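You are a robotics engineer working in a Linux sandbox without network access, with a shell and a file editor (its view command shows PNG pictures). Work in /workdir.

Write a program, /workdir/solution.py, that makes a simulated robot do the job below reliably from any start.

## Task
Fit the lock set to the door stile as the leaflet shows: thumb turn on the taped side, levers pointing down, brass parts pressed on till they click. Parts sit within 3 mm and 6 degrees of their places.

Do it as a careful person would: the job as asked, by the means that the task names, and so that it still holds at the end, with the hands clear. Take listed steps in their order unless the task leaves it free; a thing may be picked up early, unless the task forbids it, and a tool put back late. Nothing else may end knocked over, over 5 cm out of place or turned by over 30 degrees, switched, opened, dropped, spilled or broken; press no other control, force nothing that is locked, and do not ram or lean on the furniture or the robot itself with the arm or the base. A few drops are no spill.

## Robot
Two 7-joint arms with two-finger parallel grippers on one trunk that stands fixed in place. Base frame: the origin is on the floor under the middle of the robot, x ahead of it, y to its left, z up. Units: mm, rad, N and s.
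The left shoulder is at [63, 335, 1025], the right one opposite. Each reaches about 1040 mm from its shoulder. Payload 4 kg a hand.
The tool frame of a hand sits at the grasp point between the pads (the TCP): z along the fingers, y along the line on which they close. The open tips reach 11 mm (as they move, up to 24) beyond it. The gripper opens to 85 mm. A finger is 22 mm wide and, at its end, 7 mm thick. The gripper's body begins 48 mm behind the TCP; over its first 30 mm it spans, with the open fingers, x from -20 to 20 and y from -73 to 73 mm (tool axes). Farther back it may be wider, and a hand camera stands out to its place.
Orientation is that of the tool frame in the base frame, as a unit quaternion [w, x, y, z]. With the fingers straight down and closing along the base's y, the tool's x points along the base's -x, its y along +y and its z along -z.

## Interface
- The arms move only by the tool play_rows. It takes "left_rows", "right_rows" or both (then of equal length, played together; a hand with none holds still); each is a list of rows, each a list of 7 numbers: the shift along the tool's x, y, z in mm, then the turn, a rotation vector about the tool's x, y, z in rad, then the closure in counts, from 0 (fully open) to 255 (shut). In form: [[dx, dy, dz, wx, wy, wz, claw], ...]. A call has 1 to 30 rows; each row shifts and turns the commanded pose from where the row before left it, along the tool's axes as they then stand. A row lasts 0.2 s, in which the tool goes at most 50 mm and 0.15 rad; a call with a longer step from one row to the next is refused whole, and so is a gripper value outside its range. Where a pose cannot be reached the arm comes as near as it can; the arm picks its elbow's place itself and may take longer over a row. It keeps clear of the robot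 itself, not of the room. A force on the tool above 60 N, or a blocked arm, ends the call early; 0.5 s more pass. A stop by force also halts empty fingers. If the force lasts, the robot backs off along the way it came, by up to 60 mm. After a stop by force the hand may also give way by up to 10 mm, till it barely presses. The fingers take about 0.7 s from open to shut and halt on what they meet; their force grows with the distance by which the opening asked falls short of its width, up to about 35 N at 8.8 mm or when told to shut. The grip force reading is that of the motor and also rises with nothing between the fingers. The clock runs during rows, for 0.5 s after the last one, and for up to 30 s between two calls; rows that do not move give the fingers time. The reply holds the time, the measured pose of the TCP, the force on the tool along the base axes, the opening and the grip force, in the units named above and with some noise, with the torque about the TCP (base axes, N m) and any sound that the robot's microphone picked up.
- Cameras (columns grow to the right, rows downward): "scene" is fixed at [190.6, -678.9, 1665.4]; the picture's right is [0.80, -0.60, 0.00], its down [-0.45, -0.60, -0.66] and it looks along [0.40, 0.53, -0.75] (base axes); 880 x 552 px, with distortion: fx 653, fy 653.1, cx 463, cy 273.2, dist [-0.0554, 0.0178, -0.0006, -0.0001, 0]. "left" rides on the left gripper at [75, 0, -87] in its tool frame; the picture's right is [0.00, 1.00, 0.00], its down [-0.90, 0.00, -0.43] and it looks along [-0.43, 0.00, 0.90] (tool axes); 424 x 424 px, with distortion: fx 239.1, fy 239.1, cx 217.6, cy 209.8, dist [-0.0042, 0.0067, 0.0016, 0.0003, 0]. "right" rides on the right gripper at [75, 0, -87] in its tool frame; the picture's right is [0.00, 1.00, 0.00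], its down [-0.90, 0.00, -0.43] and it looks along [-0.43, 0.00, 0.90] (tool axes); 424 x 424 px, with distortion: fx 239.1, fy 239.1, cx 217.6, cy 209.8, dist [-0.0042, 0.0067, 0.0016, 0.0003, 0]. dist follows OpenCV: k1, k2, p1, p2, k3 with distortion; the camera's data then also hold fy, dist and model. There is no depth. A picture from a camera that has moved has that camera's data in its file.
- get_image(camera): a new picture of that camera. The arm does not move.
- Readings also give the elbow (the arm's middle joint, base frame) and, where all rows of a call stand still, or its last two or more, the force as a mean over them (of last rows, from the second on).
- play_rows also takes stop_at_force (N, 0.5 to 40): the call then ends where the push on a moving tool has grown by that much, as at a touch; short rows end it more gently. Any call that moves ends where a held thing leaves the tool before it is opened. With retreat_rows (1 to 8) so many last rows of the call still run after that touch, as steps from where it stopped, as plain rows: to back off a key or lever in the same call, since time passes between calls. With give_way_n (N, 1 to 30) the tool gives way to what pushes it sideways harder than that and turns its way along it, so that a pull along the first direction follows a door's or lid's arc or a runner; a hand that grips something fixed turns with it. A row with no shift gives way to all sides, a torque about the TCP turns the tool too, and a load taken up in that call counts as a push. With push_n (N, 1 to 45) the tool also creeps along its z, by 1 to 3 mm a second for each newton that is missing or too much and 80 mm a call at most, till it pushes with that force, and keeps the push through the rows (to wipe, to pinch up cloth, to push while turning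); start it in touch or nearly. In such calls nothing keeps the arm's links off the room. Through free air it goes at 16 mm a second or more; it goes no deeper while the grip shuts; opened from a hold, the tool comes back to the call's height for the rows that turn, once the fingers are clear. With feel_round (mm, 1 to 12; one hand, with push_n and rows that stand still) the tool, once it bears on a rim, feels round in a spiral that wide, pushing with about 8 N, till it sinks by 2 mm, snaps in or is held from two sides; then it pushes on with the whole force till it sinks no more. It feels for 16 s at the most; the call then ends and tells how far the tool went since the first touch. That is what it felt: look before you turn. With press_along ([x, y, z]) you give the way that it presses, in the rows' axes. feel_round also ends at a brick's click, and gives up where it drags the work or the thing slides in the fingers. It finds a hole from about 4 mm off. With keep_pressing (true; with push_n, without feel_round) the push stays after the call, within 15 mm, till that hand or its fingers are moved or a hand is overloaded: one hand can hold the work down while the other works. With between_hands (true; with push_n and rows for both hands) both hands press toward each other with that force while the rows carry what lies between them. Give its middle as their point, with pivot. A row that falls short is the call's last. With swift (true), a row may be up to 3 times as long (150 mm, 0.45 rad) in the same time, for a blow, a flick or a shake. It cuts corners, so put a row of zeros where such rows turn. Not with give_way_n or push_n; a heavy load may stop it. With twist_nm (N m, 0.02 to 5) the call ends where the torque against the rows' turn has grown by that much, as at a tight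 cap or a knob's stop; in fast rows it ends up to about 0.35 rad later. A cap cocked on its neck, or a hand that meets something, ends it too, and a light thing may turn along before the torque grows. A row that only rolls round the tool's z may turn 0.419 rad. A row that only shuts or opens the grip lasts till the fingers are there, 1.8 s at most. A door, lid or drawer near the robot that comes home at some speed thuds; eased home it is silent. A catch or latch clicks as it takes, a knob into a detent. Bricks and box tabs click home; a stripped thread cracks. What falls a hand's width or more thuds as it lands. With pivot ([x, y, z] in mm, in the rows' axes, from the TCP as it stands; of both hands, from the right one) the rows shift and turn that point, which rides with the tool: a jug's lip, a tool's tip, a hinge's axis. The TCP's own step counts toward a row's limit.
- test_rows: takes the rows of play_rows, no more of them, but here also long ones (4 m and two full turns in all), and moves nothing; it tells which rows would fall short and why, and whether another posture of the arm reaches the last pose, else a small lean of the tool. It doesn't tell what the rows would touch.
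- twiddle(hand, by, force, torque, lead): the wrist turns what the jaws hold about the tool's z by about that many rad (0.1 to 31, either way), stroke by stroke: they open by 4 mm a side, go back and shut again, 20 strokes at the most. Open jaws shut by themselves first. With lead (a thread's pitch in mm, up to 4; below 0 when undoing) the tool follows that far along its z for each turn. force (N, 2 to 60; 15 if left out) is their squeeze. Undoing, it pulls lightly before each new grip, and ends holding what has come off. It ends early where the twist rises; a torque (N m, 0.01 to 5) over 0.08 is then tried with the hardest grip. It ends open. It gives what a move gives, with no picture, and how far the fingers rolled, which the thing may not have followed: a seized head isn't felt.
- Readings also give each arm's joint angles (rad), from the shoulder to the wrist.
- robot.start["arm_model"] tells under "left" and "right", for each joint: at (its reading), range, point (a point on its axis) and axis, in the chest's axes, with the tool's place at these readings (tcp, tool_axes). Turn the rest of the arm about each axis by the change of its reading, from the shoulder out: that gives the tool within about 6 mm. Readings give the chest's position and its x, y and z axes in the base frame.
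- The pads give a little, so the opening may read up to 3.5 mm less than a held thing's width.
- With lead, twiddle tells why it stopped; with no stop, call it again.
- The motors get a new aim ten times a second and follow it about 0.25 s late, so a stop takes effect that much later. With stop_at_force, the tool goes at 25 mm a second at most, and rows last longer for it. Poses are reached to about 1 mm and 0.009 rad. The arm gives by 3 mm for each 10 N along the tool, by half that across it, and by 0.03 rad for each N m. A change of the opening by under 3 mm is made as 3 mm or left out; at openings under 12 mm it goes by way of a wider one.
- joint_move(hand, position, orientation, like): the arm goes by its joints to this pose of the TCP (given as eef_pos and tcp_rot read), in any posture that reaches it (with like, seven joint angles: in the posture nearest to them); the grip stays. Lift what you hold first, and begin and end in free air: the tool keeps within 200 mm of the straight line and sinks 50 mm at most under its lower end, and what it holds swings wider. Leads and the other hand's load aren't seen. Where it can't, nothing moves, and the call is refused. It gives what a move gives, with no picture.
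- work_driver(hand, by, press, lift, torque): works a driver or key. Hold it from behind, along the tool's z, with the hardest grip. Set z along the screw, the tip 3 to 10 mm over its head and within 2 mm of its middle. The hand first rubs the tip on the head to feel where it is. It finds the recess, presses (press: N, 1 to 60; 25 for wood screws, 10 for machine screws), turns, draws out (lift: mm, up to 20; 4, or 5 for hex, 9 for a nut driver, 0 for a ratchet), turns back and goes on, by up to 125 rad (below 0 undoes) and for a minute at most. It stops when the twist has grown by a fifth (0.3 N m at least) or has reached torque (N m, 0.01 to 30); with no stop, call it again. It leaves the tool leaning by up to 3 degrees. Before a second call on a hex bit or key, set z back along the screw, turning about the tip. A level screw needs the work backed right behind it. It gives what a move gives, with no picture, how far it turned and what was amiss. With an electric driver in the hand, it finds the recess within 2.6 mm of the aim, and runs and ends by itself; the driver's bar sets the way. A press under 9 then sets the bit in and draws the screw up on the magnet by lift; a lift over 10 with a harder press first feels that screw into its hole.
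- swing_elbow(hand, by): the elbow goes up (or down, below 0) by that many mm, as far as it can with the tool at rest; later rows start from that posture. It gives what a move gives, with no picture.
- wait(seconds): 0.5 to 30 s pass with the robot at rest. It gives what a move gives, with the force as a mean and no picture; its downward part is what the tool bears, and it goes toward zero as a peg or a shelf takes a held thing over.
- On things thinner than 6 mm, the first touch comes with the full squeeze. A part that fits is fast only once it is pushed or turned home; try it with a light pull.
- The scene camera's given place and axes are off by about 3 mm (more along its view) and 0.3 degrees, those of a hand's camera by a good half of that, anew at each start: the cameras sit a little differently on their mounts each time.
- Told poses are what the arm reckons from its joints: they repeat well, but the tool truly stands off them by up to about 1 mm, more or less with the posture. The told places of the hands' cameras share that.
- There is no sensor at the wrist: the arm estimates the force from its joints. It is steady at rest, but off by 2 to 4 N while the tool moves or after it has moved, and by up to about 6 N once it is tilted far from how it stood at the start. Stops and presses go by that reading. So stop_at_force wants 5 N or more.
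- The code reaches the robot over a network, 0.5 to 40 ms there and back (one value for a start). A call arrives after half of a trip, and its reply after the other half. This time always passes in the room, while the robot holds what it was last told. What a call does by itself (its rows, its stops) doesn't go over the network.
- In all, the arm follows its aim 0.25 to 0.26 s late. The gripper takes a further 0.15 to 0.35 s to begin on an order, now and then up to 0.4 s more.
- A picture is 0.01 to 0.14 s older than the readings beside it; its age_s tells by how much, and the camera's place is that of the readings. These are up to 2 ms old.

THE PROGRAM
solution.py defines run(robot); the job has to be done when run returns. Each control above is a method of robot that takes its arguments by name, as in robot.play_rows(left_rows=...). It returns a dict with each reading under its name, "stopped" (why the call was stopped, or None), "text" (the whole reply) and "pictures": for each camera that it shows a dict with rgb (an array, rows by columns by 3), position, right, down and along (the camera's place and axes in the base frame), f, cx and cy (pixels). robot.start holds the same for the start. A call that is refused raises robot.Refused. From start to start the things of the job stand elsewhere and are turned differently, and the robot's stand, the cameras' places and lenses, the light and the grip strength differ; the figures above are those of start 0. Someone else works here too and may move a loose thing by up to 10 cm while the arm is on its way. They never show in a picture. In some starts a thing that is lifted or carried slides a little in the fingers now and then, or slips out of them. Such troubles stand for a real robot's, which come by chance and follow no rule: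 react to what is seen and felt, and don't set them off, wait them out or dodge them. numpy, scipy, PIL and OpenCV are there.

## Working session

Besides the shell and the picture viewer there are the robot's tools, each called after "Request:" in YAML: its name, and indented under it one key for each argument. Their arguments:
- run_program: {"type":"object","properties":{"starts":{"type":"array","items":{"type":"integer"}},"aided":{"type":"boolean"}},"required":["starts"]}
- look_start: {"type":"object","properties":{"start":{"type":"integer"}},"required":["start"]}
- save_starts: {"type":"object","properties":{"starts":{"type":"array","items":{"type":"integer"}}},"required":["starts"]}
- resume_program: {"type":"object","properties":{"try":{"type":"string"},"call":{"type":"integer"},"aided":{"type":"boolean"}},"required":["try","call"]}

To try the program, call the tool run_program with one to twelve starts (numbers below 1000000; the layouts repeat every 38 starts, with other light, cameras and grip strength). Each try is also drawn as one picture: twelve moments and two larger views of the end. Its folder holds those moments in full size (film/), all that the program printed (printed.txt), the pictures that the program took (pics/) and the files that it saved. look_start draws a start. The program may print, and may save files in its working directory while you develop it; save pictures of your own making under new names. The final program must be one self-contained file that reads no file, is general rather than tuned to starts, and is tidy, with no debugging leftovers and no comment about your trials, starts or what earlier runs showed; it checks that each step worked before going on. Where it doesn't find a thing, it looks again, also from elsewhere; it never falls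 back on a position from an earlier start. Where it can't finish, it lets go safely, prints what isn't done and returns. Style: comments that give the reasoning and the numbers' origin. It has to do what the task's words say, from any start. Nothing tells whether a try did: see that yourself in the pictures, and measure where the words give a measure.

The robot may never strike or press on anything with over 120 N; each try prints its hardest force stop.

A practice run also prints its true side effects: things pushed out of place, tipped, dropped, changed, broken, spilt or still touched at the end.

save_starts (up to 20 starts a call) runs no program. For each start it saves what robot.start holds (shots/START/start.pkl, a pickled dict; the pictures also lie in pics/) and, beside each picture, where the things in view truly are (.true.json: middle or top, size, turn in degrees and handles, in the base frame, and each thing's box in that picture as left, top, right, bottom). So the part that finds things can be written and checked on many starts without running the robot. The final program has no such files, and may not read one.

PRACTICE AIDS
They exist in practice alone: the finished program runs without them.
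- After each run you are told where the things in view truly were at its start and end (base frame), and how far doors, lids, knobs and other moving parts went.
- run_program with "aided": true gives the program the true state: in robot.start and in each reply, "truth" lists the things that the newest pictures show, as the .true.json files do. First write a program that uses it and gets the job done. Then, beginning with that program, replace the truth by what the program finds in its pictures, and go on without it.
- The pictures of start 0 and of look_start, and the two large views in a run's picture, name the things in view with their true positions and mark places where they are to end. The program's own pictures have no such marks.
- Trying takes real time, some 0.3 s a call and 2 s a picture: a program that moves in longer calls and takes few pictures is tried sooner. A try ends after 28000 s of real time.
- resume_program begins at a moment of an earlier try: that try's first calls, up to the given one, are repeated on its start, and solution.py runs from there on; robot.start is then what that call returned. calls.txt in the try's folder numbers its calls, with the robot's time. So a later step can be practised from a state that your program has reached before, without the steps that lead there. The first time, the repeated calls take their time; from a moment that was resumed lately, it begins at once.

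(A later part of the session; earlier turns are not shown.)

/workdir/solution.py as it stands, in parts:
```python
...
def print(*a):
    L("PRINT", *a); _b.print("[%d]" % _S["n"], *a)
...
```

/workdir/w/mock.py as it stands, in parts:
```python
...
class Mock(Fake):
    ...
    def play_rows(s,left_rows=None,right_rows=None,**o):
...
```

```bash
cd /workdir; cat src/g_parts.py src/i_watch.py src/i_plan.py
```

```text
# ---------------------------------------------------------------------------
# The parts: how they lie, how they are held and how they go in.
# Each goes in along the -z of its own frame.
# ---------------------------------------------------------------------------

def fingertips(at, down, axes, width):
    """The pose with these axes at which the fingers, going `down`, reach as far as `at`.

    A leaning finger leads with a corner, so `at` moves toward that: 8 of 11 mm at 30 degrees.
    """
    slope = axes[:, 0] @ down
    aside = 8 * np.clip(slope / 0.5, -1, 1)
    tip = at - down * (11 - abs(aside)) * abs(slope) - aside * axes[:, 0]
    return pose(tip, axes) @ shift(z=-tip_reach(width))


class Grip:
    """The tool's pose T in a part's frame; a `final` grip can put the part in its place.

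    `reach` is its pose at the part on the bench; it differs if the part swings square in the fingers.
    """

    def __init__(self, T, width, cost, final, reach=None):
        self.T, self.width, self.cost, self.final = T, width, cost, final
        self.reach = T if reach is None else reach


def pinches(at, down, across, width, leans=(0, 12, -12, 23, -23, 34, -34, 45, -45), cost=0.0, final=False):
    """Grips that close along `across` and lean about it, with the camera on either side.

    Upright is best; else the camera sees more from the upper side of the leaning hand.
    """
    grips = []
    for lean, flip in itertools.product(leans, (1, -1)):
        axes = (aim((0, 0, 0), down, flip * np.cross(across, down)) @ turn(Y, flip * lean * DEG))[:3, :3]
        extra = 0.012 * abs(lean) + 0.5 * (abs(lean) > 40) + 0.2 * (flip * lean < 0)
        grips.append(Grip(fingertips(np.array(at, float), down, axes, width), width, cost + extra, final))
    return grips


class Kind:
    """
    lies, falls: how it is laid out, and how else it may come to lie once it has fallen
    turns: the turns that leave it the same
    entry: how far from its place it is held before it goes in, about 5 mm short of any touch
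    short: how far from its place the fingers have to let go
    button: where its outer side is pressed, and at what opening
    clicks: whether it snaps on
    peek: how far aside it is first held, where it would hide the stile from the hand's camera
    least: the lowest score at which a sighting counts
    """

    def __init__(self, name, model, lies, falls=(), grips=(), turns=(np.eye(4),), entry=0.0, short=0.0,
                 button=None, clicks=True, peek=0.0, least=0.45):
        self.name, self.model, self.lies, self.falls, self.grips, self.turns = name, model, lies, list(falls), grips, turns
        self.entry, self.short, self.button, self.clicks, self.peek, self.least = entry, short, button, clicks, peek, least
        self.balls = np.column_stack([spaced(edge_points(model), 40), np.full(40, 3.0)])


class Part:
    def __init__(self, kind):
        self.kind = kind
        self.at = self.lie = None  # its pose and how it lies, while it is on the bench
        self.arm = self.grip = self.held = None  # `held` is its pose in the tool frame
        self.place = None  # its pose in the stile's frame, once it is in
        self.last = None  # where it was last known to be
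        self.fallen = self.clicked = self.done = False
        self.pressed = False  # whether it has been pushed all the way, with nothing heard to come loose since
        self.misses = 0  # tries to put it in since it was taken up, or to push it home since it was put in
        self.failures = []  # the arms and grips with which taking it up went wrong

    @property
    def spot(self):
        return self.at @ inv(self.lie.T)


RAIL_TOP = 20.0
UPSIDE_DOWN = turn(X, np.pi)


def spindle_kind(name, model, half, thickness, short):
    """Held at its outer end by a hand that leans outward; between the rails the fingers go deep."""
    lying = [aim((0, 0, z + thickness / 2), X, Z) for z in (RAIL_TOP, 0)]
    return Kind(name, model, [Lie(model, lying[0], 2, colour="metal")], [Lie(model, lying[1], 2)],
                pinches((-8, 0, half - 2), -X, -Y, thickness, (30, 45), final=True)
                + pinches((1 - thickness / 2, 0, half - 7), -X, -Y, thickness, (20, 30), 0.6, final=True),
                [roll @ flip for roll in rolls(4) for flip in (np.eye(4), UPSIDE_DOWN)],
                entry=HALF_THICK + BOSS_HEIGHT + half + 5, short=short, button=((0, 0, half), 0), clicks=False, least=0.55)


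def tipped(model, radius, rim_height, top_radius, top_height, roll=0.0):
    """A disc with a knob that lies on its side, on the disc's front edge and the knob's end."""
    slant = np.arctan2(radius - top_radius, top_height - rim_height)
    T = turn(Y, np.pi / 2 + slant) @ shift(-radius, 0, -rim_height) @ turn(Z, roll)
    return Lie(model, T, tilt=3.0)


def rim_pinches(radius, across):
    """Grips on the rim of a disc that lies face down or on its side."""
    return (pinches((0, 0, 8), Z, across, 2 * radius, (0, 15, -15))
            + [grip for side in (1, -1) for grip in pinches(6 * side * np.cross(across, Z) + 4 * Z, side * np.cross(across, Z), across, 2 * radius)])


def lever_pinches(down):
    """Grips on a lever that lies flat: on its handle, also a little askew as that is round, or on its neck."""
    grips = pinches(NECK * Z - 60 * X + 7.5 * down, down, Z, 18.8) + pinches(20 * Z + 7.5 * down, down, X, 18.8, cost=1.0)
    for askew in (turn(X, a * DEG) for a in (14, -14)):
        grips += pinches(NECK * Z - 70 * X + 3 * apply(askew, down), apply(askew, down), askew[:3, 2], 18.8, cost=1.5)
    return grips


def blade_pinches():
    """Grips on the thumb turn's blade.  In a tight corner the hand comes 20 degrees askew; the
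    blade then rises by 4 mm as it tips square."""
    grips = pinches((0, 0, 21), -Z, Y, 7.6, final=True)
    return grips + [Grip(grip.T, grip.width, grip.cost + 2.5, True, shift(z=32) @ turn(X, a * DEG) @ shift(z=-28) @ grip.T)
                    for grip in grips for a in (20, -20)]


def make_kinds():
    lever_flat = [shift(z=9.4) @ aim((0, 0, 0), side * Y, X) @ shift(45, 0, -29) for side in (1, -1)]
    kinds = [
        Kind("lock", LOCK, [Lie(LOCK, shift(z=89), 2, (0, 180), "metal")], [Lie(LOCK, shift(z=81), 2, (0, 180))],
             pinches((37, 0, 1.5), -Z, Y, 9.6, (15, -15, 25, -25, 35, -35, 45, -45), final=True),
             entry=90, button=((0, 0, 0), 0), clicks=False, peek=60, least=0.25),
        spindle_kind("long spindle", LONG_SPINDLE, 54, 8, short=5),
        spindle_kind("short spindle", SHORT_SPINDLE, 38, 6, short=14),
        Kind("faceplate", FACEPLATE, [Lie(FACEPLATE, shift(z=RAIL_TOP + 3), 2, (0, 180), "metal")],
             [Lie(FACEPLATE, shift(z=3), 2, (0, 180))],
             pinches((42, 0, -6), -Z, Y, 24, (0, 15, -15, 25, -25), final=True)
             + pinches((0, 0, -6), -Z, Y, 24, (0, 15, -15, 25, -25), 0.4, final=True)
             + pinches((0, 0, -2.5), -Z, Y, 24, (0, 10, -10), 1.0, final=True),
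             entry=25, short=8, button=((-5, 0, 0), 0), least=0.5),
        Kind("indicator", INDICATOR, [Lie(INDICATOR, np.eye(4), 0)],
             [Lie(INDICATOR, shift(z=21) @ UPSIDE_DOWN, 0), tipped(INDICATOR, 20.1, 9.2, 11.8, 20.6)],
             pinches((0, 0, 10.4), -Z, Y, 23.6, final=True) + rim_pinches(20.1, Y), rolls(24),
             entry=20, button=((0, 0, 21), 0), least=0.35),
        Kind("thumb turn", THUMB_TURN, [Lie(THUMB_TURN, np.eye(4), 0, range(0, 180, 30))],
             [tipped(THUMB_TURN, 20.1, 9.2, 3.8, 36.3, np.pi / 2), tipped(THUMB_TURN, 20.1, 9.2, 14.7, 36.3)],
             blade_pinches() + rim_pinches(20.1, X) + rim_pinches(20.1, Y)
             + [grip for roll in rolls(12)[:6] for grip in pinches((0, 0, 1.8), -Z, roll[:3, 0], 40.2)], rolls(2),
             entry=20, button=((0, 0, 36.3), 0), least=0.35),
        Kind("rose", ROSE, [Lie(ROSE, np.eye(4), 0)], [Lie(ROSE, shift(z=10) @ UPSIDE_DOWN, 0)],
             pinches((0, 0, 1.8), -Z, Y, 50.2, final=True) + pinches((0, 0, 8.2), Z, Y, 50.2), rolls(24),
             entry=37, button=((0, 0, 10), 20)),
        # A lever is taken up by its handle and passed to the other hand, which holds it along the neck.
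        Kind("lever", LEVER, [Lie(LEVER, T) for T in lever_flat],
             grips=pinches((-3, 0, 21), -Z, Y, 18.8, (0, 15, -15), final=True)
             + [grip for side in (1, -1) for grip in lever_pinches(side * Y)],
             entry=28, button=((-7, 0, 57), 0), least=0.3),
        Kind("rest", REST, [Lie(REST, np.eye(4), 2)], least=0.25)]
    return {kind.name: kind for kind in kinds}




# ---------------------------------------------------------------------------
# Watching the work.  A hand's camera lies in the very plane in which a part slides
# between the pads, so held and fitted parts are measured by the other hand's camera.
# ---------------------------------------------------------------------------

# Slides between the pads that are looked for (tool axes): up to 8 mm and 16 degrees.
SLIDES = spread(8, 0, 8, 1.0, [turn(Y, a * DEG) for a in range(-16, 17)])
STILE_MARKS = spaced(edge_points(STILE_WOOD[1:3]), 30)


def hand_screen(arm, tool=None):
    return hand_shape(arm.width) + HAND_BODY, arm.at if tool is None else tool


def stile_in(bench, views, screens=()):
    """The stile as an arm sees it from where it is: that cancels the arm's own error of about 1 mm."""
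    return fit(STILE, bench.stile, views, (2, 2, 2, 0.1, 0.1, 0.5), reach=5, screens=bench.fitted() + list(screens))[0]


def watch(bench, arm, part, at, merit, tools):
    """Aim an arm's camera at a part that is `at` a pose by the stile.

    `merit` rates a line of sight from 0 to 1; the other hand is at the first of `tools` and will
    go on to the others.
    """
    points = apply(at, part.kind.balls[:, :3])
    middle, hand = points.mean(0), hand_screen(arm.other, tools[0])
    nearest = 200 + np.ptp(points, axis=0).max() / 2
    eyes = [eye for more in (0, 90) for _, eye in eyes_round(middle, nearest + more, range(15, 91, 15))]
    shown = np.array([1 - np.any([hidden(*screen, eye, points, grow=1) for screen in bench.screens(part) + [hand]], 0).mean()
                      for eye in eyes])
    costs = [4 * (1 - merit(unit(eye - middle))) + 3 * (1 - share) + 2 * hidden(*hand, eye, apply(bench.stile, STILE_MARKS)).mean()
             + (np.linalg.norm(eye - middle) - nearest) / 120 + np.linalg.norm(eye - (arm.at @ arm.mount)[:3, 3]) / 1000
             for eye, share in zip(eyes, shown / max(shown.max(), 0.01))]
    arm.face(middle, zip(costs, eyes), np.vstack([placed(T, arm.other.carried()) for T in tools]))


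def settled(model, T, view, near, far, slack, screens):
    """Fit a model among the changes `near` its pose T, unless one of the `far` ones fits clearly better."""
    close, away = (fit(model, scan(model, T, [view], changes, screens), [view], slack, 3.0, screens) for changes in (near, far))
    return away if away[1] > close[1] + 0.06 else close


def held_pose(part, view, tool, slack, screens):
    """Where a view across the pads shows a held part, the hand being at `tool`."""
    pads = shift(z=tip_reach(part.grip.width) - 8)
    model, screens = posed(part.kind.model, inv(pads) @ part.held), [hand_screen(part.arm, tool), *screens]
    T, _ = settled(model, tool @ pads, view, spread(2, min(slack[1], 2), 2, 0.5), SLIDES, slack, screens)
    return T @ inv(pads) @ part.held


def stands_out(bench, part):
    """How far out of its place a fitted part stands, seen from the side; raises Lost if it isn't there."""
    axis = (bench.stile @ part.place)[:3, 2]
    arm = min(bench.rig.arms, key=lambda arm: abs(arm.at[:3, 2] @ axis))
    watch(bench, arm, part, bench.stile @ part.place, lambda way: 1 - (way @ axis) ** 2, [arm.other.at])
    view, hand = arm.look(), hand_screen(arm.other)
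    stile = stile_in(bench, [view], [hand])
    place, screens = stile @ part.place, [(STILE, stile), hand, *bench.fitted(but=part)]
    # Only a spindle can go in too far.
    heights = np.arange(-8 if "spindle" in part.kind.name else 0, part.kind.short + 8, 0.5)
    T, share = settled(part.kind.model, place, view, [shift(z=z) for z in heights if abs(z) < 2],
                       [shift(z=z) for z in heights], (0.7, 0.7, 1.5, 0.5, 0.5, 1), screens)
    if share < 0.25:
        raise Lost()
    return (inv(place) @ T)[2, 3]


# ---------------------------------------------------------------------------
# Choosing arms and grips.  Costs are about 0 for an easy pose and 1 for a strained one.
# ---------------------------------------------------------------------------

HOVER, NEAR = 120.0, 45.0  # how far back along the fingers the hand stops to look at a part
STAND_OFF = 55.0  # how far before its entry a part is first held, with the boss still in view
LEEWAY = 12.0  # how much wider than a part the fingers open
HAND_OVER, RELAY = 5.0, 15.0  # what it costs to pass a part on in the air, or by way of the bench


def approach(T, *distances):
    return [T @ shift(z=-distance) for distance in distances]


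def camera_below(T):
    """A camera above the hand sees the stile's top and stays clear of the bench."""
    return 0.3 * (1 - T[2, 0])


def works_on(arm, frame):
    """Each arm keeps to its own face of the stile; the top is open to both."""
    return arm.side * frame[1, 2] > -0.5


class Planner:
    """The ways to bring one part to one place."""

    def __init__(self, bench, part, place):
        self.bench, self.room, self.arms = bench, bench.room, bench.rig.arms
        self.part, self.kind, self.place = part, part.kind, place
        self.finals, self.meetings = {}, {}
        for arm, grip in itertools.product(self.arms, self.kind.grips):
            way = grip.final and self.way_in(arm, grip)
            if way:
                self.finals[arm, grip] = way[0] + grip.cost
        if not self.finals:
            raise Trouble("no hand can get at its place")

    def cost(self, arm, route, grip):
        tightness = self.room.tightness(route[::-1], (grip.width + LEEWAY, grip.width), self.part)
        return tightness + arm.effort(route) if np.isfinite(tightness) else np.inf

    def way_down(self, arm, T, grip):
        """The cost of going down to a pose on the bench, which a hand does at 50 degrees off upright at most."""
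        return self.cost(arm, approach(T, HOVER, 80, NEAR, 20, 0), grip) if T[2, 2] < -0.64 else np.inf

    def way_in(self, arm, grip):
        """Cost and pose (stile's frame) of the best among the part's like poses at its place."""
        options = []
        for goal in (self.place @ like for like in self.kind.turns):
            heights = self.kind.entry + STAND_OFF, self.kind.entry, self.kind.short
            route = [self.bench.stile @ goal @ shift(z=z) @ grip.T for z in heights]
            route[0] = shift(y=arm.side * self.kind.peek) @ route[0]
            if works_on(arm, goal):
                options.append((self.cost(arm, route, grip) + camera_below(route[0]), goal))
        return cheapest(options)

    def meeting(self, giver, hold):
        """Cost, the giver's pose, the part's like turn and the taker's grip for a hand-over."""
        if (giver, hold) not in self.meetings:
            # Over the bench and beside the stile, so that a part that slips falls on nothing.
            x, y = self.bench.stile[:2, 3]
            middle = (max(x - 120, 430), y - np.copysign(max(abs(y), 110), y), 1060)
            options = []
            for (taker, grip), like in itertools.product(sorted(self.finals, key=self.finals.get), self.kind.turns):
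                if taker is giver or len(options) >= 60:
                    continue
                T = inv(hold.T) @ like @ grip.T
                if min(between(placed(pose_, hand_balls(grip.width + LEEWAY)), hand_balls(width))
                       for pose_ in approach(T, 0, 25, 50) for width in (hold.width, hold.width + LEEWAY)) < 2:
                    continue
                # Each hand comes from its own side, and together they point down or ahead.
                common = Z + T[:3, 2] + 1e-3 * X
                both = aim((0, 0, 0), common, Z - T[:3, 2])
                for pitch, yaw in itertools.product((0, 30, 60, -30), (0, 25, -25)):
                    tool = (pose(middle) @ turn(Z, yaw * DEG) @ turn(Y, -pitch * DEG)
                            @ aim((0, 0, 0), -Z, -giver.side * Y) @ inv(both))
                    cost = giver.effort(approach(tool, 0, 70))
                    if np.isfinite(cost):
                        cost += taker.effort(approach(tool @ T, 80, 0)) + 0.003 * (abs(pitch) + abs(yaw))
                    if np.isfinite(cost):
                        options.append((cost + self.finals[taker, grip], tool, like, grip))
            self.meetings[giver, hold] = cheapest(options)
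        return self.meetings[giver, hold]

    def pick(self, at):
        """Cost, arm, grip and tool pose with which to take the part up where it lies `at`."""
        def least(arm, grip):
            onward = self.finals.get((arm, grip), HAND_OVER + min(self.finals.values()))
            return grip.cost + self.part.failures.count((arm, grip)) + onward

        options = [(np.inf,)]
        for arm, grip in sorted(itertools.product(self.arms, self.kind.grips), key=lambda pair: least(*pair)):
            if least(arm, grip) > min(option[0] for option in options) - 0.1:
                break
            way = cheapest((self.way_down(arm, T, grip), T) for T in (at @ like @ grip.reach for like in self.kind.turns))
            if way:
                cost = way[0] + least(arm, grip)
                if (arm, grip) not in self.finals:
                    cost += self.meeting(arm, grip)[0] if self.meeting(arm, grip) else RELAY - HAND_OVER
                options.append((cost, arm, grip, way[1]))
        return cheapest(options)

    def resting_places(self, arm, grip):
        """Lies, spots and tool poses in which the arm could put the part down, the easiest first."""
        for place, lie in itertools.product(self.bench.free_spots(self.part), self.kind.lies + self.kind.falls):
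            hold = min((lie.T @ like @ grip.T for like in self.kind.turns), key=lambda T: T[2, 2])
            spots = [pose(place) @ roll for roll in rolls(12) if lie.bare]
            costs = [self.way_down(arm, spot @ hold, grip) for spot in spots]
            yield from [(lie, spots[i], spots[i] @ hold) for i in np.argsort(costs)[:3] if costs[i] < 2]

    def relay(self, arm, grip):
        """A resting place, if possible one from which the part can be brought straight to its place."""
        places = list(itertools.islice(self.resting_places(arm, grip), 15))
        if not places:
            raise Trouble("there is no room to put it down")
        return next((place for place in places if (self.pick(place[1] @ place[0].T) or [np.inf])[0] < RELAY), places[0])


def touch_pose(bench, part, frame):
    """The arm and the tool's pose (stile's frame) for the finger tips on the button of a part at `frame`."""
    point, width = part.kind.button
    options = []
    for grip, roll in itertools.product(pinches((0, 0, 0), -Z, Y, width, (0, 15, -15, 30, -30)), rolls(4)[:2]):
        T = frame @ pose(point) @ roll @ grip.T
        route = [bench.stile @ frame @ shift(z=z) @ inv(frame) @ T for z in (80, 0)]
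        # Tips that lie flat on the part are the surest, so leaning counts threefold.
        cost = (bench.room.tightness(route[1:], [width], part) + bench.room.tightness(route[:1], [OPEN], part)
                + 3 * grip.cost + camera_below(route[0]))
        options += [(cost + arm.effort(route) + 0.2 * gap(arm.at, route[0])[1] + 0.5 * (gap(arm.at, route[0])[0] > 200), arm, T)
                    for arm in bench.rig.arms if works_on(arm, frame) and np.isfinite(cost)]
    if not cheapest(options):
        raise Trouble(f"no hand can press on the {part.kind.name}")
    return cheapest(options)[1:]
```

```bash
cd /workdir; cat src/a_geom.py src/d_models.py; cat w/log.py w/slack.py w/build.sh
```

```text
import copy
import functools
import itertools
import re

import cv2
import numpy as np
from scipy import ndimage
from scipy.sparse.csgraph import dijkstra
from scipy.spatial.distance import cdist
from scipy.spatial.transform import Rotation

# ---------------------------------------------------------------------------
# Geometry.  A pose is a 4 x 4 matrix; lengths are in mm, angles in rad.
# ---------------------------------------------------------------------------

X, Y, Z = np.eye(3)
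DEG = np.pi / 180


def unit(v):
    v = np.asarray(v, float)
    return v / np.linalg.norm(v, axis=-1, keepdims=True)


def pose(at=(0, 0, 0), axes=None):
    T = np.eye(4)
    T[:3, 3] = at
    if axes is not None:
        T[:3, :3] = axes
    return T


def shift(x=0.0, y=0.0, z=0.0):
    return pose((x, y, z))


def turn(axis, angle=1.0):
    return pose(axes=Rotation.from_rotvec(np.asarray(axis, float) * angle).as_matrix())


def rolls(count):
    return [turn(Z, 2 * np.pi * i / count) for i in range(count)]


def aim(at, z, x):
    """The pose at `at` whose z axis is `z` and whose x axis lies nearest to `x`."""
    z = unit(z)
    x = unit(x - z * np.dot(x, z))
    return pose(at, np.column_stack([x, np.cross(z, x), z]))


def inv(T):
    return pose(-T[:3, :3].T @ T[:3, 3], T[:3, :3].T)


def apply(T, points):
    return np.asarray(points, float) @ T[:3, :3].T + T[:3, 3]


def rotvec(T):
    return Rotation.from_matrix(T[:3, :3]).as_rotvec()


def yaw_of(T):
    return np.arctan2(T[1, 0], T[0, 0])


def gap(A, B):
    """Distance and angle between two poses."""
    D = inv(A) @ B
    return np.linalg.norm(D[:3, 3]), np.linalg.norm(rotvec(D))


def blend(A, B, share):
    """The pose that lies `share` of the way from A to B."""
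    T = A @ turn(rotvec(inv(A) @ B), share)
    T[:3, 3] += share * (B[:3, 3] - A[:3, 3])
    return T


# ---------------------------------------------------------------------------
# What the things look like.  Sizes were measured in calibrated pictures.
# ---------------------------------------------------------------------------

BENCH_Z, STILE_TOP = 740.0, 920.0

# The hand camera in the tool frame, as specified; the real one sits 1 to 2 mm off.
MOUNT = aim((75.0, 0.0, -87.4), (-0.4301, 0.0, 0.9028), Y)

# Edges of one open finger and of the palm (tool frame), on which the camera is calibrated.
HAND_EDGES = [
    [(-10.84, 42.72, 5.92), (-10.71, 42.61, -24.88)], [(6.69, 42.76, 11.64), (-5.17, 42.65, 11.40)],
    [(11.28, 48.15, 7.95), (11.09, 41.88, 7.81)], [(10.92, 44.25, 6.15), (11.11, 44.11, -24.97)],
    [(11.08, 49.31, -1.50), (11.14, 49.21, -24.96)], [(11.12, 48.52, -26.05), (11.13, 44.20, -26.05)],
    [(17.60, 30.02, -48.12), (17.60, 20.65, -59.07)], [(11.56, 14.64, -48.88), (11.55, 7.81, -48.87)],
    [(11.09, 6.95, -48.82), (11.07, 0.44, -50.57)], [(11.10, 15.17, -49.10), (11.10, 15.17, -51.14)]]
OPEN_HAND = [Path(*np.multiply(edge, (1, side, 1))) for edge in HAND_EDGES for side in (1, -1)]


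def tip_reach(width):
    """How far the finger tips stand beyond the TCP: they swing on 57 mm links, from 11 to 24 mm."""
    return np.sqrt(57.15 ** 2 - (width / 2 - 4.9) ** 2) - 32.6


def hand_shape(width):
    """What the gripper hides from a camera at an opening."""
    half, tip = width / 2, tip_reach(width)
    parts = [Box((-12, 12), (-16, 16), (-90, -48)), Box((-15, 15), (-40, 40), (-90, -53))]
    for side in (1, -1):
        knuckle = np.array([0, side * (half + 7.8), tip - 44])
        link = aim(knuckle, (0, side * 12.7, -77) - knuckle, X)
        parts += [Box((-11, 11), (side * half, side * (half + 7)), (tip - 38, tip)),
                  Box((-8, 8), (side * (half + 6), side * (half + 14)), (tip - 38, tip - 5)),
                  Box((-18, 18), (-7, 7), (-7, 57), link),
                  Box((-14, 14), (side * (half + 10), side * 75), (-90, tip - 36))]
    return parts


# What else of a hand stands in the way of the other hand's camera: its body, camera and module.
HAND_BODY = [Rod((0, 0, -75), (0, 0, -330), 42), Box((-57, 97), (-23, 23), (-120, -80)),
             Box((0, 80), (-55, 55), (-170, -140))]
WRIST_BALLS = np.array([(0, 0, -230, 39), (0, 0, -265, 39)], float)


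def finger_balls(width):
    """The fingers as balls (x, y, z, radius in the tool frame), for keeping clear."""
    half, tip, balls = width / 2, tip_reach(width), []
    for side in (1, -1):
        balls += [(x, side * (half + 3.5), tip - z, 3.5) for x in (-7.5, 0, 7.5) for z in (3.5, 12, 22, 34)]
        balls += [(0, side * (half + 7), tip - z, 8) for z in (13, 24, 34)]
    return np.array(balls, float)


def palm_balls(width):
    """The rest of the hand: knuckles, body, camera and wrist."""
    half, tip = width / 2, tip_reach(width)
    balls = [(0, 0, z, 39) for z in (-125, -160, -195)] + [(80, 0, -98, 22), (-43, 0, -102, 23), (0, 0, -68, 20)]
    for side in (1, -1):
        balls += [(x, side * (half + y), tip - 47, 9) for x in (-9, 9) for y in (8, 23)]
        balls += [(0, side * 58, -68 - 0.2 * width, 14), (0, side * 28, -80, 20), (57, side * 30, -158, 26)]
    return np.vstack([balls, WRIST_BALLS])


def hand_balls(width):
    return np.vstack([finger_balls(width), palm_balls(width)])


# The stile: origin in the middle of its top, x away from the taped end, the tape on the -y face.
HALF_THICK, BOSS_HEIGHT, BOSS_Z = 22.0, 7.0, -57.0
LEVER_X, TURN_X = -39.0, 39.0
BOSSES = {LEVER_X: (21.5, 6.8), TURN_X: (16.5, 4.9)}  # radius and bore radius
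STILE_WOOD = [Box((-130, 130), (-22, 22), (-180, -6), drawn=False),
              window((-130, 130), (-22, 22), 0), window((-90.6, 90.6), (-12.5, 12.5), 0),
              Path((-124, -22, -105), (-124, -22, 0), (-124, -4, 0), (-98, -4, 0), (-98, -22, 0),
                   (-98, -22, -105), (-124, -22, -105))]
for _side in (1, -1):
    STILE_WOOD += [Box((-130, 130), (_side * 12.5, _side * 22), (-7, 0), drawn=False),
                   Box((_side * 90.6, _side * 130), (-22, 22), (-7, 0), drawn=False),
                   Path((-130, _side * 22, 0), (-130, _side * 22, -180)),
                   Path((130, _side * 22, 0), (130, _side * 22, -180))]
MORTISE = [window((-62.4, 62.4), (-7.8, 7.8), -6)]


def seat(side, x):
    """The frame on a face (side 1 or -1) at a boss, in the stile's frame: z outward, x up."""
    return aim((x, side * HALF_THICK, BOSS_Z), side * Y, Z)


def boss(side, x):
    radius, bore = BOSSES[x]
    foot, face = apply(seat(side, x), [(0, 0, 0), (0, 0, BOSS_HEIGHT)])
    return [Rod(foot, face, radius, rims=(1,)), Ring(face, Y, bore)]


STILE = STILE_WOOD + MORTISE + [piece for s in (1, -1) for x in BOSSES for piece in boss(s, x)]

BENCH = Box((-250, 450), (-675, 675), (-220, -180))
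# The wall to the right of the bench, and the one behind it with the bench's back board.
WALLS = [Box((-1000, 600), (-900, -700), (-900, 900)), Box((470, 600), (-900, 900), (-900, 900)),
         Box((430, 470), (-675, 675), (-180, -90))]
BRACKETS = [Box((x - 21, x + 21), ys, zs) for x in (-100, 100)
            for ys, zs in (((-47, 47), (-180, -175)), ((-25, 25), (-180, -143)))]

# The leaflet: origin under the middle of its lower edge, x toward its easel.
SHEET_FRAME = turn(Y, 32 * DEG)
LEAFLET = [Box((0, 2), (-212, 212), (0, 305), SHEET_FRAME), Box((0, 300), (-212, 212), (0, 2), drawn=False)]

# The rest for the faceplate and the spindles, and the lock's holder: origins on the bench.
REST = [Box((-85, 85), (-60, 60), (0, 8))] + [Box((-85, 85), (18 * s, 26 * s), (8, 20)) for s in (1, -1)]
HOLDER = [Box((-75, 75), (8 * s, 30 * s), (0, 40)) for s in (1, -1)]

# Lock and faceplate: origin in the middle of the plate's top, x toward the dead bolt.
LOCK = [Box((-89.5, 89.5), (-11.8, 11.8), (-3, 0)), Box((22.8, 54.8), (-4.8, 4.8), (0, 20)),
        window((-49.5, -27.5), (-6, 6), 0), Box((-49.5, -27.5), (-6, 6), (0, 5), drawn=False),
        Box((-61, 61), (-7, 7), (-81, -3))]
FACEPLATE = [Box((-89.5, 89.5), (-12, 12), (-3, 0)),
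             window((-50.2, -27.3), (-6.4, 6.4), 0), window((22.4, 55.5), (-5.1, 5.1), 0)]

# Spindles: origin in the middle, z along them.
LONG_SPINDLE = [Box((-4, 4), (-4, 4), (-52.5, 52.5))]
SHORT_SPINDLE = [Box((-3, 3), (-3, 3), (-36.5, 36.5))]

# Parts for the faces: origin in the middle of the back, z outward, x up once they are fitted.
ROSE = [Rod((0, 0, 0), (0, 0, 9.4), 25.1), Ring((0, 0, 10), Z, 6.3)]
INDICATOR = [Rod((0, 0, 0), (0, 0, 9.2), 20.1), Rod((0, 0, 9), (0, 0, 20.6), 11.8, rims=(1,)),
             Ring((0, 0, 21), Z, 9.3)]
THUMB_TURN = [Rod((0, 0, 0), (0, 0, 9.2), 20.1), Rod((0, 0, 9), (0, 0, 19.6), 8.8, rims=(1,)),
              Box((-14.7, 14.7), (-3.8, 3.8), (19.6, 36.3))]
NECK = 48.2  # from the lever's socket to the axis of its handle
LEVER = [Rod((0, 0, 0), (0, 0, 38), 9.4, rims=(0,)), Rod((-11, 0, NECK), (-100, 0, NECK), 9.4, rims=(1,)),
         Rod((0, 0, 36), (-13, 0, NECK + 1), 9.4, drawn=False)]




# ======== development logging (never part of the final program) ========
import time as _time, pickle as _pickle, traceback as _tb, builtins as _b
np.set_printoptions(precision=1, suppress=True, linewidth=200)
_LOG = open("log.txt", "w"); _S = {"n": 0, "depth": 0, "rig": None, "pics": [], "job": None}
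def L(*a):
    r = _S["rig"]
    _b.print("%4d %5.0f %s" % (_S["n"], r.reading["time"] if r else 0, " " * _S["depth"]) + " ".join(str(x) for x in a), file=_LOG, flush=True)
def print(*a):
    L("PRINT", *a); _b.print("[%d]" % _S["n"], *a)
def _d(D): return "%s %s" % (D[:3, 3], rotvec(D) / DEG)
def _wrap(cls, name, before=None, after=None):
    f = getattr(cls, name)
    def g(*a, **k):
        if before: L(name, before(*a, **k))
        _S["depth"] += 1
        try: r = f(*a, **k)
        finally: _S["depth"] -= 1
        if after: L(name, "->", after(r, *a, **k))
        return r
    setattr(cls, name, g)
_order = Rig.order
def _order2(self, arm, control, **a):
    _S["rig"] = self; _S["n"] += 1
    try: return _order(self, arm, control, **a)
    except self.robot.Refused as e: _S["n"] -= 1; L("REFUSED", str(e)[:40], arm.name, np.round(arm.joints,2).tolist(), np.round(a.get("like", 0),2).tolist(), np.round(arm.other.joints,2).tolist()); raise
    finally:
        r = self.reading
        if r.get("truth"): _S["truth"] = r["truth"]
        if r.get("heard") or (r.get("stopped") and "as was asked" not in r["stopped"]): L("#", arm.name, control, r.get("heard"), r.get("stopped"))
        if "feel_round" in a: L("#", [l for l in r["text"].split("\n") if not l.startswith(("left_", "right_", "chest", "time", "stops so"))])
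Rig.order = _order2
_picture = Rig.picture
def _picture2(self, c):
    _S["rig"] = self; _S["n"] += 1; r = self.robot.get_image(camera=c); _S["truth"] = r.get("truth"); return r["pictures"][c]
Rig.picture = _picture2
_view = Arm.view
def _view2(self, p):
    v = _view(self, p); job = _S["job"]; v.n = len(_S["pics"])
    _S["pics"].append(dict(n=_S["n"], arm=self.name, frame=v.frame, tool=v.screens[0][1], width=self.width, stile=job.bench.stile, truth=_S.get("truth"),
        parts=[(q.kind.name, q.at, q.held if q.arm is self else None, q.place) for q in job.bench.parts]))
    _pickle.dump(_S["pics"], open("views.pkl", "wb")); return v
Arm.view = _view2
def _truth(part):
    t = [q for q in (_S.get("truth") or []) if isinstance(q, dict) and q.get("name", "").endswith(part.kind.name)]
    return [(q["centre"], q["yaw"], q["tilt"]) for q in t]
def _grip(p): return "%s w%.0f #%d" % (p.arm.name, p.grip.width, p.kind.grips.index(p.grip)) if p.arm else "-"
_wrap(Job, "do", lambda s, st: "======== " + st.title + " cpu %.0f" % _time.process_time())
_wrap(Bench, "survey", None, lambda r, s: "%s leaflet %s " % (_d(s.stile), None if s.leaflet is None else s.leaflet[:2, 3]) + " ".join("%s%s" % (p.kind.name, None if p.at is None else p.spot[:2, 3]) for p in s.parts))
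_wrap(Bench, "find", lambda s, p: p.last, lambda r, s, p: (p.spot[:2, 3], (p.kind.lies + p.kind.falls).index(p.lie), _truth(p)))
_wrap(Bench, "refresh", None, lambda r, s, v, p, anew: ("pic%d" % v.n, None if p.at is None else (p.spot[:3, 3], round(yaw_of(p.spot) / DEG)), _truth(p)))
_sighting = Bench.sighting
def _sighting2(self, kind, lie, chart, spot, twins):
    r = _sighting(self, kind, lie, chart, spot, twins)
    if r[1] > 0.2 or _S["depth"] > 2: L("sight", kind.name, (kind.lies + kind.falls).index(lie), r[0][:2, 3], "%.2f" % r[1])
    return r
Bench.sighting = _sighting2
_wrap(Planner, "pick", None, lambda r, s, at: r and "%.1f %s #%d z%s" % (r[0], r[1].name, s.kind.grips.index(r[2]), r[3][:3, 2]))
_wrap(Job, "pick", lambda s, p, pl: "", lambda r, s, p, pl: _grip(p))
_wrap(Job, "grasp", None, lambda r, s, p, arm, g, at: "width %.1f F%s off %s" % (arm.width, arm.force, _d(p.held @ g.T)))
_C={'lock':(0,0,-30),'faceplate':(0,0,-1.5),'long spindle':(0,0,0),'short spindle':(0,0,0),'indicator':(0,0,10.5),'thumb turn':(0,0,18.2),'rose':(0,0,5),'lever':(-45,0,29)}
_S["cases"]=[]
def _case(**k): _S["cases"].append(k); _pickle.dump(_S["cases"], open("cases.pkl", "wb"))
def _near(part, p):
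    t = _truth(part); return min(t, key=lambda t: np.linalg.norm(t[0] - p)) if t else None
_hp = held_pose
def held_pose(part, view, tool, slack, screens):
    r = _hp(part, view, tool, slack, screens); held = inv(tool) @ r; c = _C[part.kind.name]; t = _near(part, apply(r, c))
    _case(f="held", pic=view.n, kind=part.kind.name, width=part.grip.width, armw=part.arm.width, held=part.held, tool=tool, at=part.arm.at, slack=slack, stile=screens[0][1] if screens else None, truth=t, out=held, nominal=inv(part.grip.T))
    L("held_pose pic%d w%.1f off %s %s" % (view.n, part.arm.width, _d(held @ part.grip.T), _S["fits"]), "" if t is None else "err %s tilt %s/%.0f" % (apply(inv(part.arm.at), t[0]) - apply(held, c), t[2], np.arccos(np.clip(r[2, 2], -1, 1)) / DEG))
    return r
_so = stands_out
def stands_out(bench, part):
    r = "lost"
    try: r = _so(bench, part); return r
    finally:
        t = _near(part, part.last); n = len(_S["pics"]) - 1
        _case(f="out", pic=n, kind=part.kind.name, place=part.place, truth=t, out=r, hands=[(a.name, a.at, a.width) for a in bench.rig.arms])
        L("stands_out pic%d %s %s %s" % (n, r if r == "lost" else round(r, 1), _S["fits"], t))
_si = stile_in
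def stile_in(bench, views, screens=()):
    r = _si(bench, views, screens); L("sight stile pic%d %s %s" % (views[-1].n, _d(r), _S["fits"][-1])); return r
for _n in ("hand_over", "set_down", "back_up", "secure", "recover"): _wrap(Job, _n, lambda *a: "")
def _ins(s, p, st, goal): _S["goal"] = (s, p, goal); return _grip(p)
_wrap(Job, "insert", _ins)
_lu = Job.line_up
def _lu2(s, p, goal): _S["place"] = _lu(s, p, goal); return _S["place"]
Job.line_up = _lu2
def _state(arm):
    s, p, goal = _S.get("goal") or (None, None, None)
    if p is None or p.arm is not arm or "place" not in _S: return "%s at %s F%s w%.1f" % (arm.name, arm.at[:3, 3], arm.force - arm.idle_force, arm.width)
    G = _S["place"]
    sp = [(q["name"][0], q["centre"][1]) for q in (_S.get("truth") or []) if isinstance(q, dict) and "spindle" in q["name"] and abs(q["centre"][2] - 863) < 3]
    return "%s F%s w%.1f %s" % (_d(inv(G) @ arm.at @ p.held), (arm.force - arm.idle_force) @ G[:3, :3], arm.width, sp)
_wrap(Arm, "creep", None, lambda r, arm, *a: "%s %s" % (r, _state(arm)))
_wrap(Arm, "push", None, lambda r, arm, way, f: "%s %s" % (f, _state(arm)))
_wrap(Arm, "rub", None, lambda r, arm, way, f, **k: "%s %s %s" % (f, k or "", _state(arm)))
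_wrap(Arm, "tare", None, lambda r, arm: "%s %s" % (arm.idle_force, _state(arm)))
_wrap(Arm, "travel", None, lambda r, arm, T, then=(), ask=True: "%s %s q%s" % (arm.name, T[:3, 3].round(), arm.joints))
_fit = fit
def fit(*a, **k):
    r = _fit(*a, **k); _S["fits"] = (_S.get("fits") or [])[-1:] + [round(r[1], 2)]; return r
_init = Job.__init__
def _init2(self, robot): _S["job"] = self; _init(self, robot); _S["rig"] = self.rig
Job.__init__ = _init2
_run = run
def run(robot):
    try: _run(robot)
    except Exception: L(_tb.format_exc()); _b.print(_tb.format_exc()[-600:])
    _b.print("time", _S["rig"].reading["time"], "calls", _S["n"], "cpu %.0f" % _time.process_time())
# experiment: how far can a spindle be pushed into the first part's socket?
_do = Job.do
def _do2(self, step):
    _do(self, step)
    first = step.title == "indicator" or (step.kind == "lever" and not all(self.parts[s].done for s in STEPS))
    if first and self.rig.reading["time"] > 0 and SLACK_TEST:
        sp = self.bench.all(step.over)[0]; arm = self.rig.arm(-step.side)
        try:
            frame = sp.place if works_on(arm, sp.place) else sp.place @ UPSIDE_DOWN
            L("SLACK before", stands_out(self.bench, sp))
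            a, way = self.touch(sp, frame, beyond=6); a.withdraw()
            L("SLACK after", stands_out(self.bench, sp))
        except (Trouble, Lost) as e: L("SLACK failed", e)
Job.do = _do2
_run0 = run
def run(robot):
    global SLACK_TEST
    SLACK_TEST = int(robot.start["left_eef_pos"][2] * 10) % 3 == 0
    L("slack test", SLACK_TEST); _run0(robot)
#!/bin/bash
# build.sh [experiment.py]: concatenates the sources, plus an experiment that overrides run()
cd /workdir; cat src/[a-z]_*.py "$@" > solution.py; python3 -m py_compile solution.py
```

```bash
cd /workdir; for s in 501 506; do cut -c1-190 runs/020_start$s/log.txt | grep -v -E "travel|sight" | tail -22; done; sed -n '/indicator/,/thumb turn/p' runs/020_start506/log.txt | grep -v -E "travel|sight" | cut -c1-170 | tail -30
```

```text
 788  1179   pick -> 5.9 left #6 z[-0. -0. -1.]
 793  1193   refresh -> ('pic99', (array([588.8, 243.2, 739.5]), 9), [([589.0, 243.0, 749.0], -171.0, 90), ([580.0, 61.0, 818.0], -180.0, 90)])
 797  1197   refresh -> ('pic100', (array([588.8, 243. , 739.4]), 9), [([589.0, 243.0, 749.0], -171.0, 90), ([580.0, 61.0, 818.0], -180.0, 90)])
 799  1202   creep -> False left at [571.3 259.5 764.8] F[ 0.8 -1.5  2.5] w30.9
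 810  1212   grasp -> width 18.9 F[-0.3 -1.6 -0.2] off [ 0.5  0.  -0.1] [0.  0.1 0. ]
 812  1216  pick -> left w19 #6
 812  1216  hand_over 
 817  1232   held_pose pic101 w18.9 off [ 2.1 -2.6 -1.4] [0.3 0.8 0.1] [0.66, 0.65] err [-1.7  2.6  0.8] tilt 47/47
 820  1238   creep -> False right at [ 441.5 -101.8 1057.1] F[-0.7  0.6  1. ] w31.3
 831  1248   grasp -> width 18.9 F[ 1.8 -0.9  0.8] off [-0.1  0.  -0.2] [ 0.  -0.4  0. ]
 834  1260  insert right w19 #3
 847  1279   held_pose pic104 w18.9 off [ 0.4 -0.  -3. ] [0.  0.1 0.1] [0.76, 0.76] err [ 0.1 -0.7 -0.5] tilt 90/90
 852  1283   held_pose pic106 w18.9 off [ 0.8 -0.  -2.6] [0.  0.1 0.3] [0.75, 0.76] err [-0.  -1.1 -0.8] tilt 90/90
 862  1293   tare -> [ 2.8 -0.6  1.6] [ 0.4  0.1 28.2] [-0.1  0.  -0. ] F[0. 0. 0.] w18.9
 863  1295   creep -> True [-0.3 -1.   1.9] [-0.4  0.2 -0. ] F[-1.1 -0.2  0.4] w18.9
 864  1296   press -> 18  [-0.6 -1.6  1.5] [-0.4  0.2 -0.1] F[-1.2  3.4 17.5] w18.9
 865  1298    # right play_rows snap None
 865  1298   press -> 26  [-0.3 -1.3  0.5] [-0.4 -0.  -0. ] F[ 1.2  7.2 25.7] w18.9
 867  1300   relax -> [-0.3 -1.3  0.5] [-0.4 -0.  -0. ] F[-0.6 -0.6  2.9] w18.9
 869  1304  secure 
 872  1307   stands_out pic107 0.0 [0.64, 0.78] ([581.0, -61.0, 818.0], 179.0, 90)
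 876  1320 PRINT The lock set is fitted.
 721  1075   pick -> 5.9 left #11 z[ 0.2 -0.  -1. ]
 727  1098   refresh -> ('pic95', (array([597.3, 143.8, 739.1]), -8), [([596.0, 143.0, 749.0], 171.0, 90), ([581.0, 61.0, 818.0], -2.0, 90)])
 731  1103   refresh -> ('pic96', (array([597.4, 143.7, 739.1]), -8), [([596.0, 143.0, 749.0], 171.0, 90), ([581.0, 61.0, 818.0], -2.0, 90)])
 733  1108   creep -> False left at [583.8 164.7 766.6] F[-1.6  1.6  3.2] w30.8
 736  1110   grasp -> width 18.8 F[-2.5  2.   2.3] off [-0.3  0.  -0.1] [0.  0.1 0. ]
 738  1114  pick -> left w19 #11
 738  1114  hand_over 
 743  1128   held_pose pic97 w18.8 off [-2.1  0.9 -1.8] [-0.2  0.  -0. ] [0.77, 0.77] err [ 0.6 -1.3 -0. ] tilt 45/46
 746  1134   creep -> False right at [ 448.9   79.8 1049.1] F[ 3.6 -0.5  1.6] w30.4
 754  1141   grasp -> width 18.8 F[-0.7  0.1 -1.4] off [-0.6  0.  -0.1] [ 0.  -0.1  0. ]
 757  1147  insert right w19 #3
 771  1168   held_pose pic100 w18.8 off [ 0.6  0.1 -1. ] [ 0.1  0.1 -0.2] [0.8, 0.8] err [-1.2 -0.2 -0.1] tilt 90/90
 776  1172   held_pose pic102 w18.8 off [ 0.9  0.1 -1. ] [ 0.1  0.1 -0.3] [0.78, 0.78] err [-1.2 -0.4 -0.4] tilt 90/90
 783  1178   tare -> [-2.7  0.6 -2.6] [ 0.   0.1 27.8] [ 0.   0.1 -0.1] F[0. 0. 0.] w18.8
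 784  1181   creep -> True [0.1 0.1 0.5] [ 0.1 -0.  -0. ] F[ 1.2 -0.1  2.7] w18.8
 785  1182   press -> 18  [ 0.  -0.3  0.3] [-0.   0.1 -0. ] F[ 1.6  4.7 17.8] w18.8
 786  1184    # right play_rows snap None
 786  1184   press -> 26  [ 0.4  0.3 -0.8] [-0.1  0.3 -0.1] F[ 3.2  7.9 23.3] w18.8
 789  1187   relax -> [ 0.5  0.4 -0.8] [ 0.   0.1 -0.1] F[ 1.1  1.5 -0.5] w18.8
 791  1190  secure 
 794  1193   stands_out pic103 -0.6 [0.73, 0.78] ([581.0, -61.0, 818.0], 179.0, 90)
 798  1206 PRINT The lock set is fitted.
 287   426   relax -> right at [613.9  -0.4 946. ] F[0.1 1.  2.2] w0.0
 288   428  secure 
 291   430   stands_out pic43 0.2 [0.7, 0.74] ([620.0, 0.0, 919.0], -90.0, 0)
 291   430 do ======== indicator cpu 34
 291   430  pick 
 291   430   pick -> 0.7 left #3 z[-0.2  0.  -1. ]
 296   451   refresh -> ('pic44', (array([629.9, 248.2, 739.7]), -10), [([629.0, 248.0, 750.0], 53.0, 0)])
 300   455   refresh -> ('pic45', (array([629. , 248.3, 738.9]), 1), [([629.0, 248.0, 750.0], 53.0, 0)])
 302   460   creep -> False left at [630.3 248.  774.7] F[-0.5  0.6  4. ] w35.6
 305   462   grasp -> width 24.8 F[-1.3  0.3  0.8] off [0.1 0.  0.1] [0. 0. 0.]
 307   466  pick -> left w24 #3
 307   466  insert left w24 #3
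 321   488   held_pose pic48 w24.8 off [-0.   0.1 -0.4] [ 0.3 -0.6 -0.1] [0.71, 0.71] err [-0.2  0.3 -0.1] tilt 90/89
 326   491   held_pose pic50 w24.8 off [-2.   0.1 -0.3] [ 0.2 -1.7 -0. ] [0.66, 0.65] err [ 2.2  0.2 -1. ] tilt 91/89
 326   491   back_up 
 340   512    tare -> [-3.2 -1.2 -2.2] right at [659.4 -88.1 863.8] F[0. 0. 0.] w0.0
 341   514    creep -> False right at [659.6 -61.5 863.4] F[-0.3  0.8 -0.4] w0.0
 346   518   tare -> [-0.8 -2.6 -2.2] [-0.  -0.3 20.1] [-0.3 -0.   0.1] F[0. 0. 0.] w24.8
 347   520   creep -> True [0.1 0.7 7.3] [ 0.4 -0.  -0.4] F[-0.5 -0.5  0.3] w24.8
 348   521   creep -> True [0.2 1.  6.7] [ 0.4 -0.  -0.4] F[-0.6 -0.6  0.2] w24.8
 349   524    # left play_rows None stopped in row 4 (left hand): it sank and bears again, or is held from two sides; the commanded pose is now the measured one
 349   524    # ["left joints allow a turn about the tool's z of: [1.745, -5.411]", 'the left tool went since the first touch: [-1.5, -5.2, -1.9]', 'head pan, tilt: [-0.1
 349   524   press -> 8 {'feel_round': 3} [-2.1 -0.8  1.5] [ 0.2 -0.  -0.4] F[-1.4 -0.8  1.6] w24.8
 350   525   creep -> False [-2.4 -0.5  1.2] [ 0.3 -0.  -0.3] F[-1.7 -2.   7. ] w24.8
 351   526    # left play_rows snap None
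 351   526   press -> 18  [-2.5 -0.8 -0.1] [ 0.3  0.2 -0.3] F[-1.6 -8.5 17.2] w24.8
 353   528   relax -> [-2.5 -0.9 -0.1] [ 0.3  0.2 -0.3] F[-4.1 -0.2  0.7] w24.8
 355   532  secure 
 359   537   stands_out pic52 -0.4 [0.76, 0.63] ([659.0, 33.0, 863.0], 0.0, 90)
 359   537 do ======== thumb turn cpu 41
```

```bash
cd /workdir; tail -22 runs/020_start506/calls.txt | cut -c1-200; ls runs/020_start506 | head -20
```

```text
777 1172.7 s play_rows
778 1173.6 s play_rows
779 1174.5 s play_rows
780 1175.4 s play_rows
781 1176.5 s play_rows
782 1177.4 s play_rows
783 1178.5 s play_rows
784 1180.9 s play_rows
785 1182.2 s play_rows
786 1183.5 s play_rows
787 1184.6 s play_rows
788 1185.7 s play_rows
789 1186.8 s play_rows
790 1188.0 s play_rows
791 1190.1 s play_rows
792 1192.2 s joint_move
793 1193.1 s play_rows
794 1193.1 s get_image
795 1194.4 s joint_move
796 1198.2 s joint_move
797 1202.0 s joint_move
798 1206.2 s joint_move
calls.txt
cases.pkl
film
film.png
log.txt
pics
printed.txt
solution.py
views.pkl
```

```bash
cd /workdir; cat > w/xbase.py <<'EOF'
import numpy as np
from scipy.spatial.transform import Rotation as Rot
class E:
    def __init__(s, robot, hand="right"):
        s.robot, s.r, s.hand = robot, robot.start, hand
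        s.p0 = s.p(); s.R0 = s.R(); s.F0 = np.array(s.r[hand + "_ft_force"]); s.T0 = np.array(s.r[hand + "_wrist_torque"])
        s.claw = 255
    def p(s): return np.array(s.r[s.hand + "_eef_pos"])
    def R(s):
        w, x, y, z = s.r[s.hand + "_tcp_rot"]; return Rot.from_quat([x, y, z, w]).as_matrix()
    def h(s): return 27.8 - (s.p() - s.p0)[1]
    def move(s, d=(0, 0, 0), w=(0, 0, 0), n=1, rest=0, about=None, **o):
        R = s.R(); row = np.r_[np.array(d, float) @ R / n, np.array(w, float) @ R / n, s.claw].tolist()
        if about is not None: o["pivot"] = ((np.array(about) - s.p()) @ R).tolist()
        s.r = s.robot.play_rows(**{s.hand + "_rows": [row] * n + [[0] * 6 + [s.claw]] * rest}, **o)
        return s.r["stopped"]
    def mid(s): return np.array([581, (-32 - s.h() - 52.5) / 2, 863])
    def sp(s): return [q["centre"][1] for q in s.r.get("truth") or [] if isinstance(q, dict) and "long" in q["name"]]
    def show(s, tag):
        f = lambda v, k=1: " ".join("%.*f" % (k, x) for x in v)
        d = s.p() - s.p0
        print(tag, "h%.1f" % s.h(), "xz", f(d[[0, 2]]), "sp", s.sp(), "F", f(s.r[s.hand + "_ft_force"] - s.F0, 0), "T", f(s.r[s.hand + "_wrist_torque"] - s.T0, 2),
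              "a", f(Rot.from_matrix(s.R() @ s.R0.T).as_rotvec() * 57.3), s.r.get("heard") or "", "S" if s.r["stopped"] else "")
EOF
cat > w/x1.py <<'EOF'
def run(robot):
    e = E(robot); e.show("start")
    e.move((1.5, 0, 0), rest=2)
    for i in range(6):
        e.move((0, 4, 0), n=2, rest=2); e.show("in")
    for ang in (0.02, 0.04):
        e.move(w=(0, 0, ang), n=2, rest=2, about=e.mid()); e.show("cock")
        e.move((0, -5, 0), n=3, rest=2); e.show("back")
        e.move(w=(0, 0, -ang), n=2, rest=2, about=e.mid()); e.show("uncock")
        e.move((0, 5, 0), n=3, rest=2); e.show("fwd")
EOF
cat w/xbase.py w/x1.py > solution.py
```

```text
(no output)
```

Request:
resume_program:
  try: "020_start506"
  call: 783
  aided: true

```text
start 506: the program ran to its end; ended at 1199 s after 15 calls; force stops 0; side effects: ls lever0 is still touched; picture: runs/021_start506/film.png
truly, at the start (base frame, mm): mortise lock middle [737.0, 359.0, 799.0], turned -105.0 degrees; long spindle middle [552.0, -403.0, 764.0], turned -109.0 degrees; short spindle middle [495.0, -384.0, 763.0], turned -109.0 degrees; lock faceplate middle [609.0, -422.0, 761.0], turned -19.0 degrees; lever rose middle [467.0, 202.0, 745.0], turned 64.0 degrees; lever rose middle [420.0, -176.0, 745.0], turned 165.0 degrees; red indicator middle [629.0, 248.0, 750.0], turned 53.0 degrees; thumb turn middle [437.0, -78.0, 758.0], turned 144.0 degrees; door lever middle [596.0, 143.0, 749.0], turned 171.0 degrees; door lever middle [614.0, -99.0, 749.0], turned -166.0 degrees
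truly, at the end (base frame, mm): mortise lock middle [620.0, 0.0, 887.0], turned -90.0 degrees; long spindle middle [581.0, 2.0, 863.0], turned 91.0 degrees; lock faceplate middle [620.0, 0.0, 919.0], turned -90.0 degrees; lever rose middle [581.0, 27.0, 863.0], turned 180.0 degrees; lever rose middle [581.0, -27.0, 863.0], turned 180.0 degrees; red indicator middle [659.0, 33.0, 863.0], turned 0.0 degrees; thumb turn middle [659.0, -41.0, 863.0], turned -3.0 degrees; door lever middle [582.0, -67.0, 818.0], turned -113.0 degrees; parts rest middle [557.0, -405.0, 750.0], turned -109.0 degrees; leaflet middle [817.0, -371.0, 873.0], turned -89.0 degrees
start h27.8 xz 0.0 0.0 sp [-1.0] F 0 0 0 T 0.00 0.00 0.00 a 0.0 0.0 0.0  
in h23.7 xz 1.9 -0.3 sp [-1.0] F 1 1 0 T 0.07 0.01 0.16 a 0.0 0.0 0.0  
in h19.7 xz 2.2 -0.1 sp [0.0] F -1 0 1 T -0.11 -0.26 -0.19 a 0.1 0.1 0.0  
in h15.9 xz 1.5 0.5 sp [3.0] F -1 0 0 T -0.03 -0.13 -0.18 a 0.0 0.0 0.0  
in h14.3 xz 1.2 -0.5 sp [4.0] F -3 -4 1 T -0.08 -0.11 0.18 a 0.1 0.1 0.3  
in h8.4 xz 1.2 0.0 sp [4.0] F -1 2 1 T -0.21 -0.06 0.26 a -0.1 0.0 0.1  
in h4.9 xz 1.5 -0.2 sp [4.0] F -3 -2 1 T -0.05 -0.18 0.27 a 0.1 -0.0 0.2  
cock h4.4 xz 1.9 -0.5 sp [4.0] F -3 0 2 T -0.28 -0.09 0.09 a 0.3 -0.1 1.1  
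back h8.2 xz 2.0 -0.4 sp [2.0] F -3 1 1 T -0.09 -0.06 0.11 a 0.3 -0.0 1.0  
uncock h9.1 xz 1.4 -0.4 sp [1.0] F -3 0 0 T -0.06 0.00 0.19 a 0.2 -0.1 0.2  
fwd h4.7 xz 1.3 -0.4 sp [2.0] F -2 -1 1 T -0.11 0.04 0.38 a 0.3 -0.0 0.2  
cock h4.6 xz 2.5 -0.3 sp [2.0] F -4 -0 0 T -0.10 -0.13 0.08 a 0.1 -0.1 2.2  
back h8.0 xz 2.8 -0.2 sp [1.0] F -2 3 1 T -0.20 -0.08 0.10 a 0.1 -0.1 2.2  
uncock h9.2 xz 1.5 0.0 sp [1.0] F -1 2 0 T -0.06 -0.06 0.23 a -0.2 -0.1 0.1  
fwd h5.2 xz 1.4 -0.1 sp [2.0] F -2 -2 1 T -0.07 0.00 0.38 a -0.3 -0.1 0.2
```

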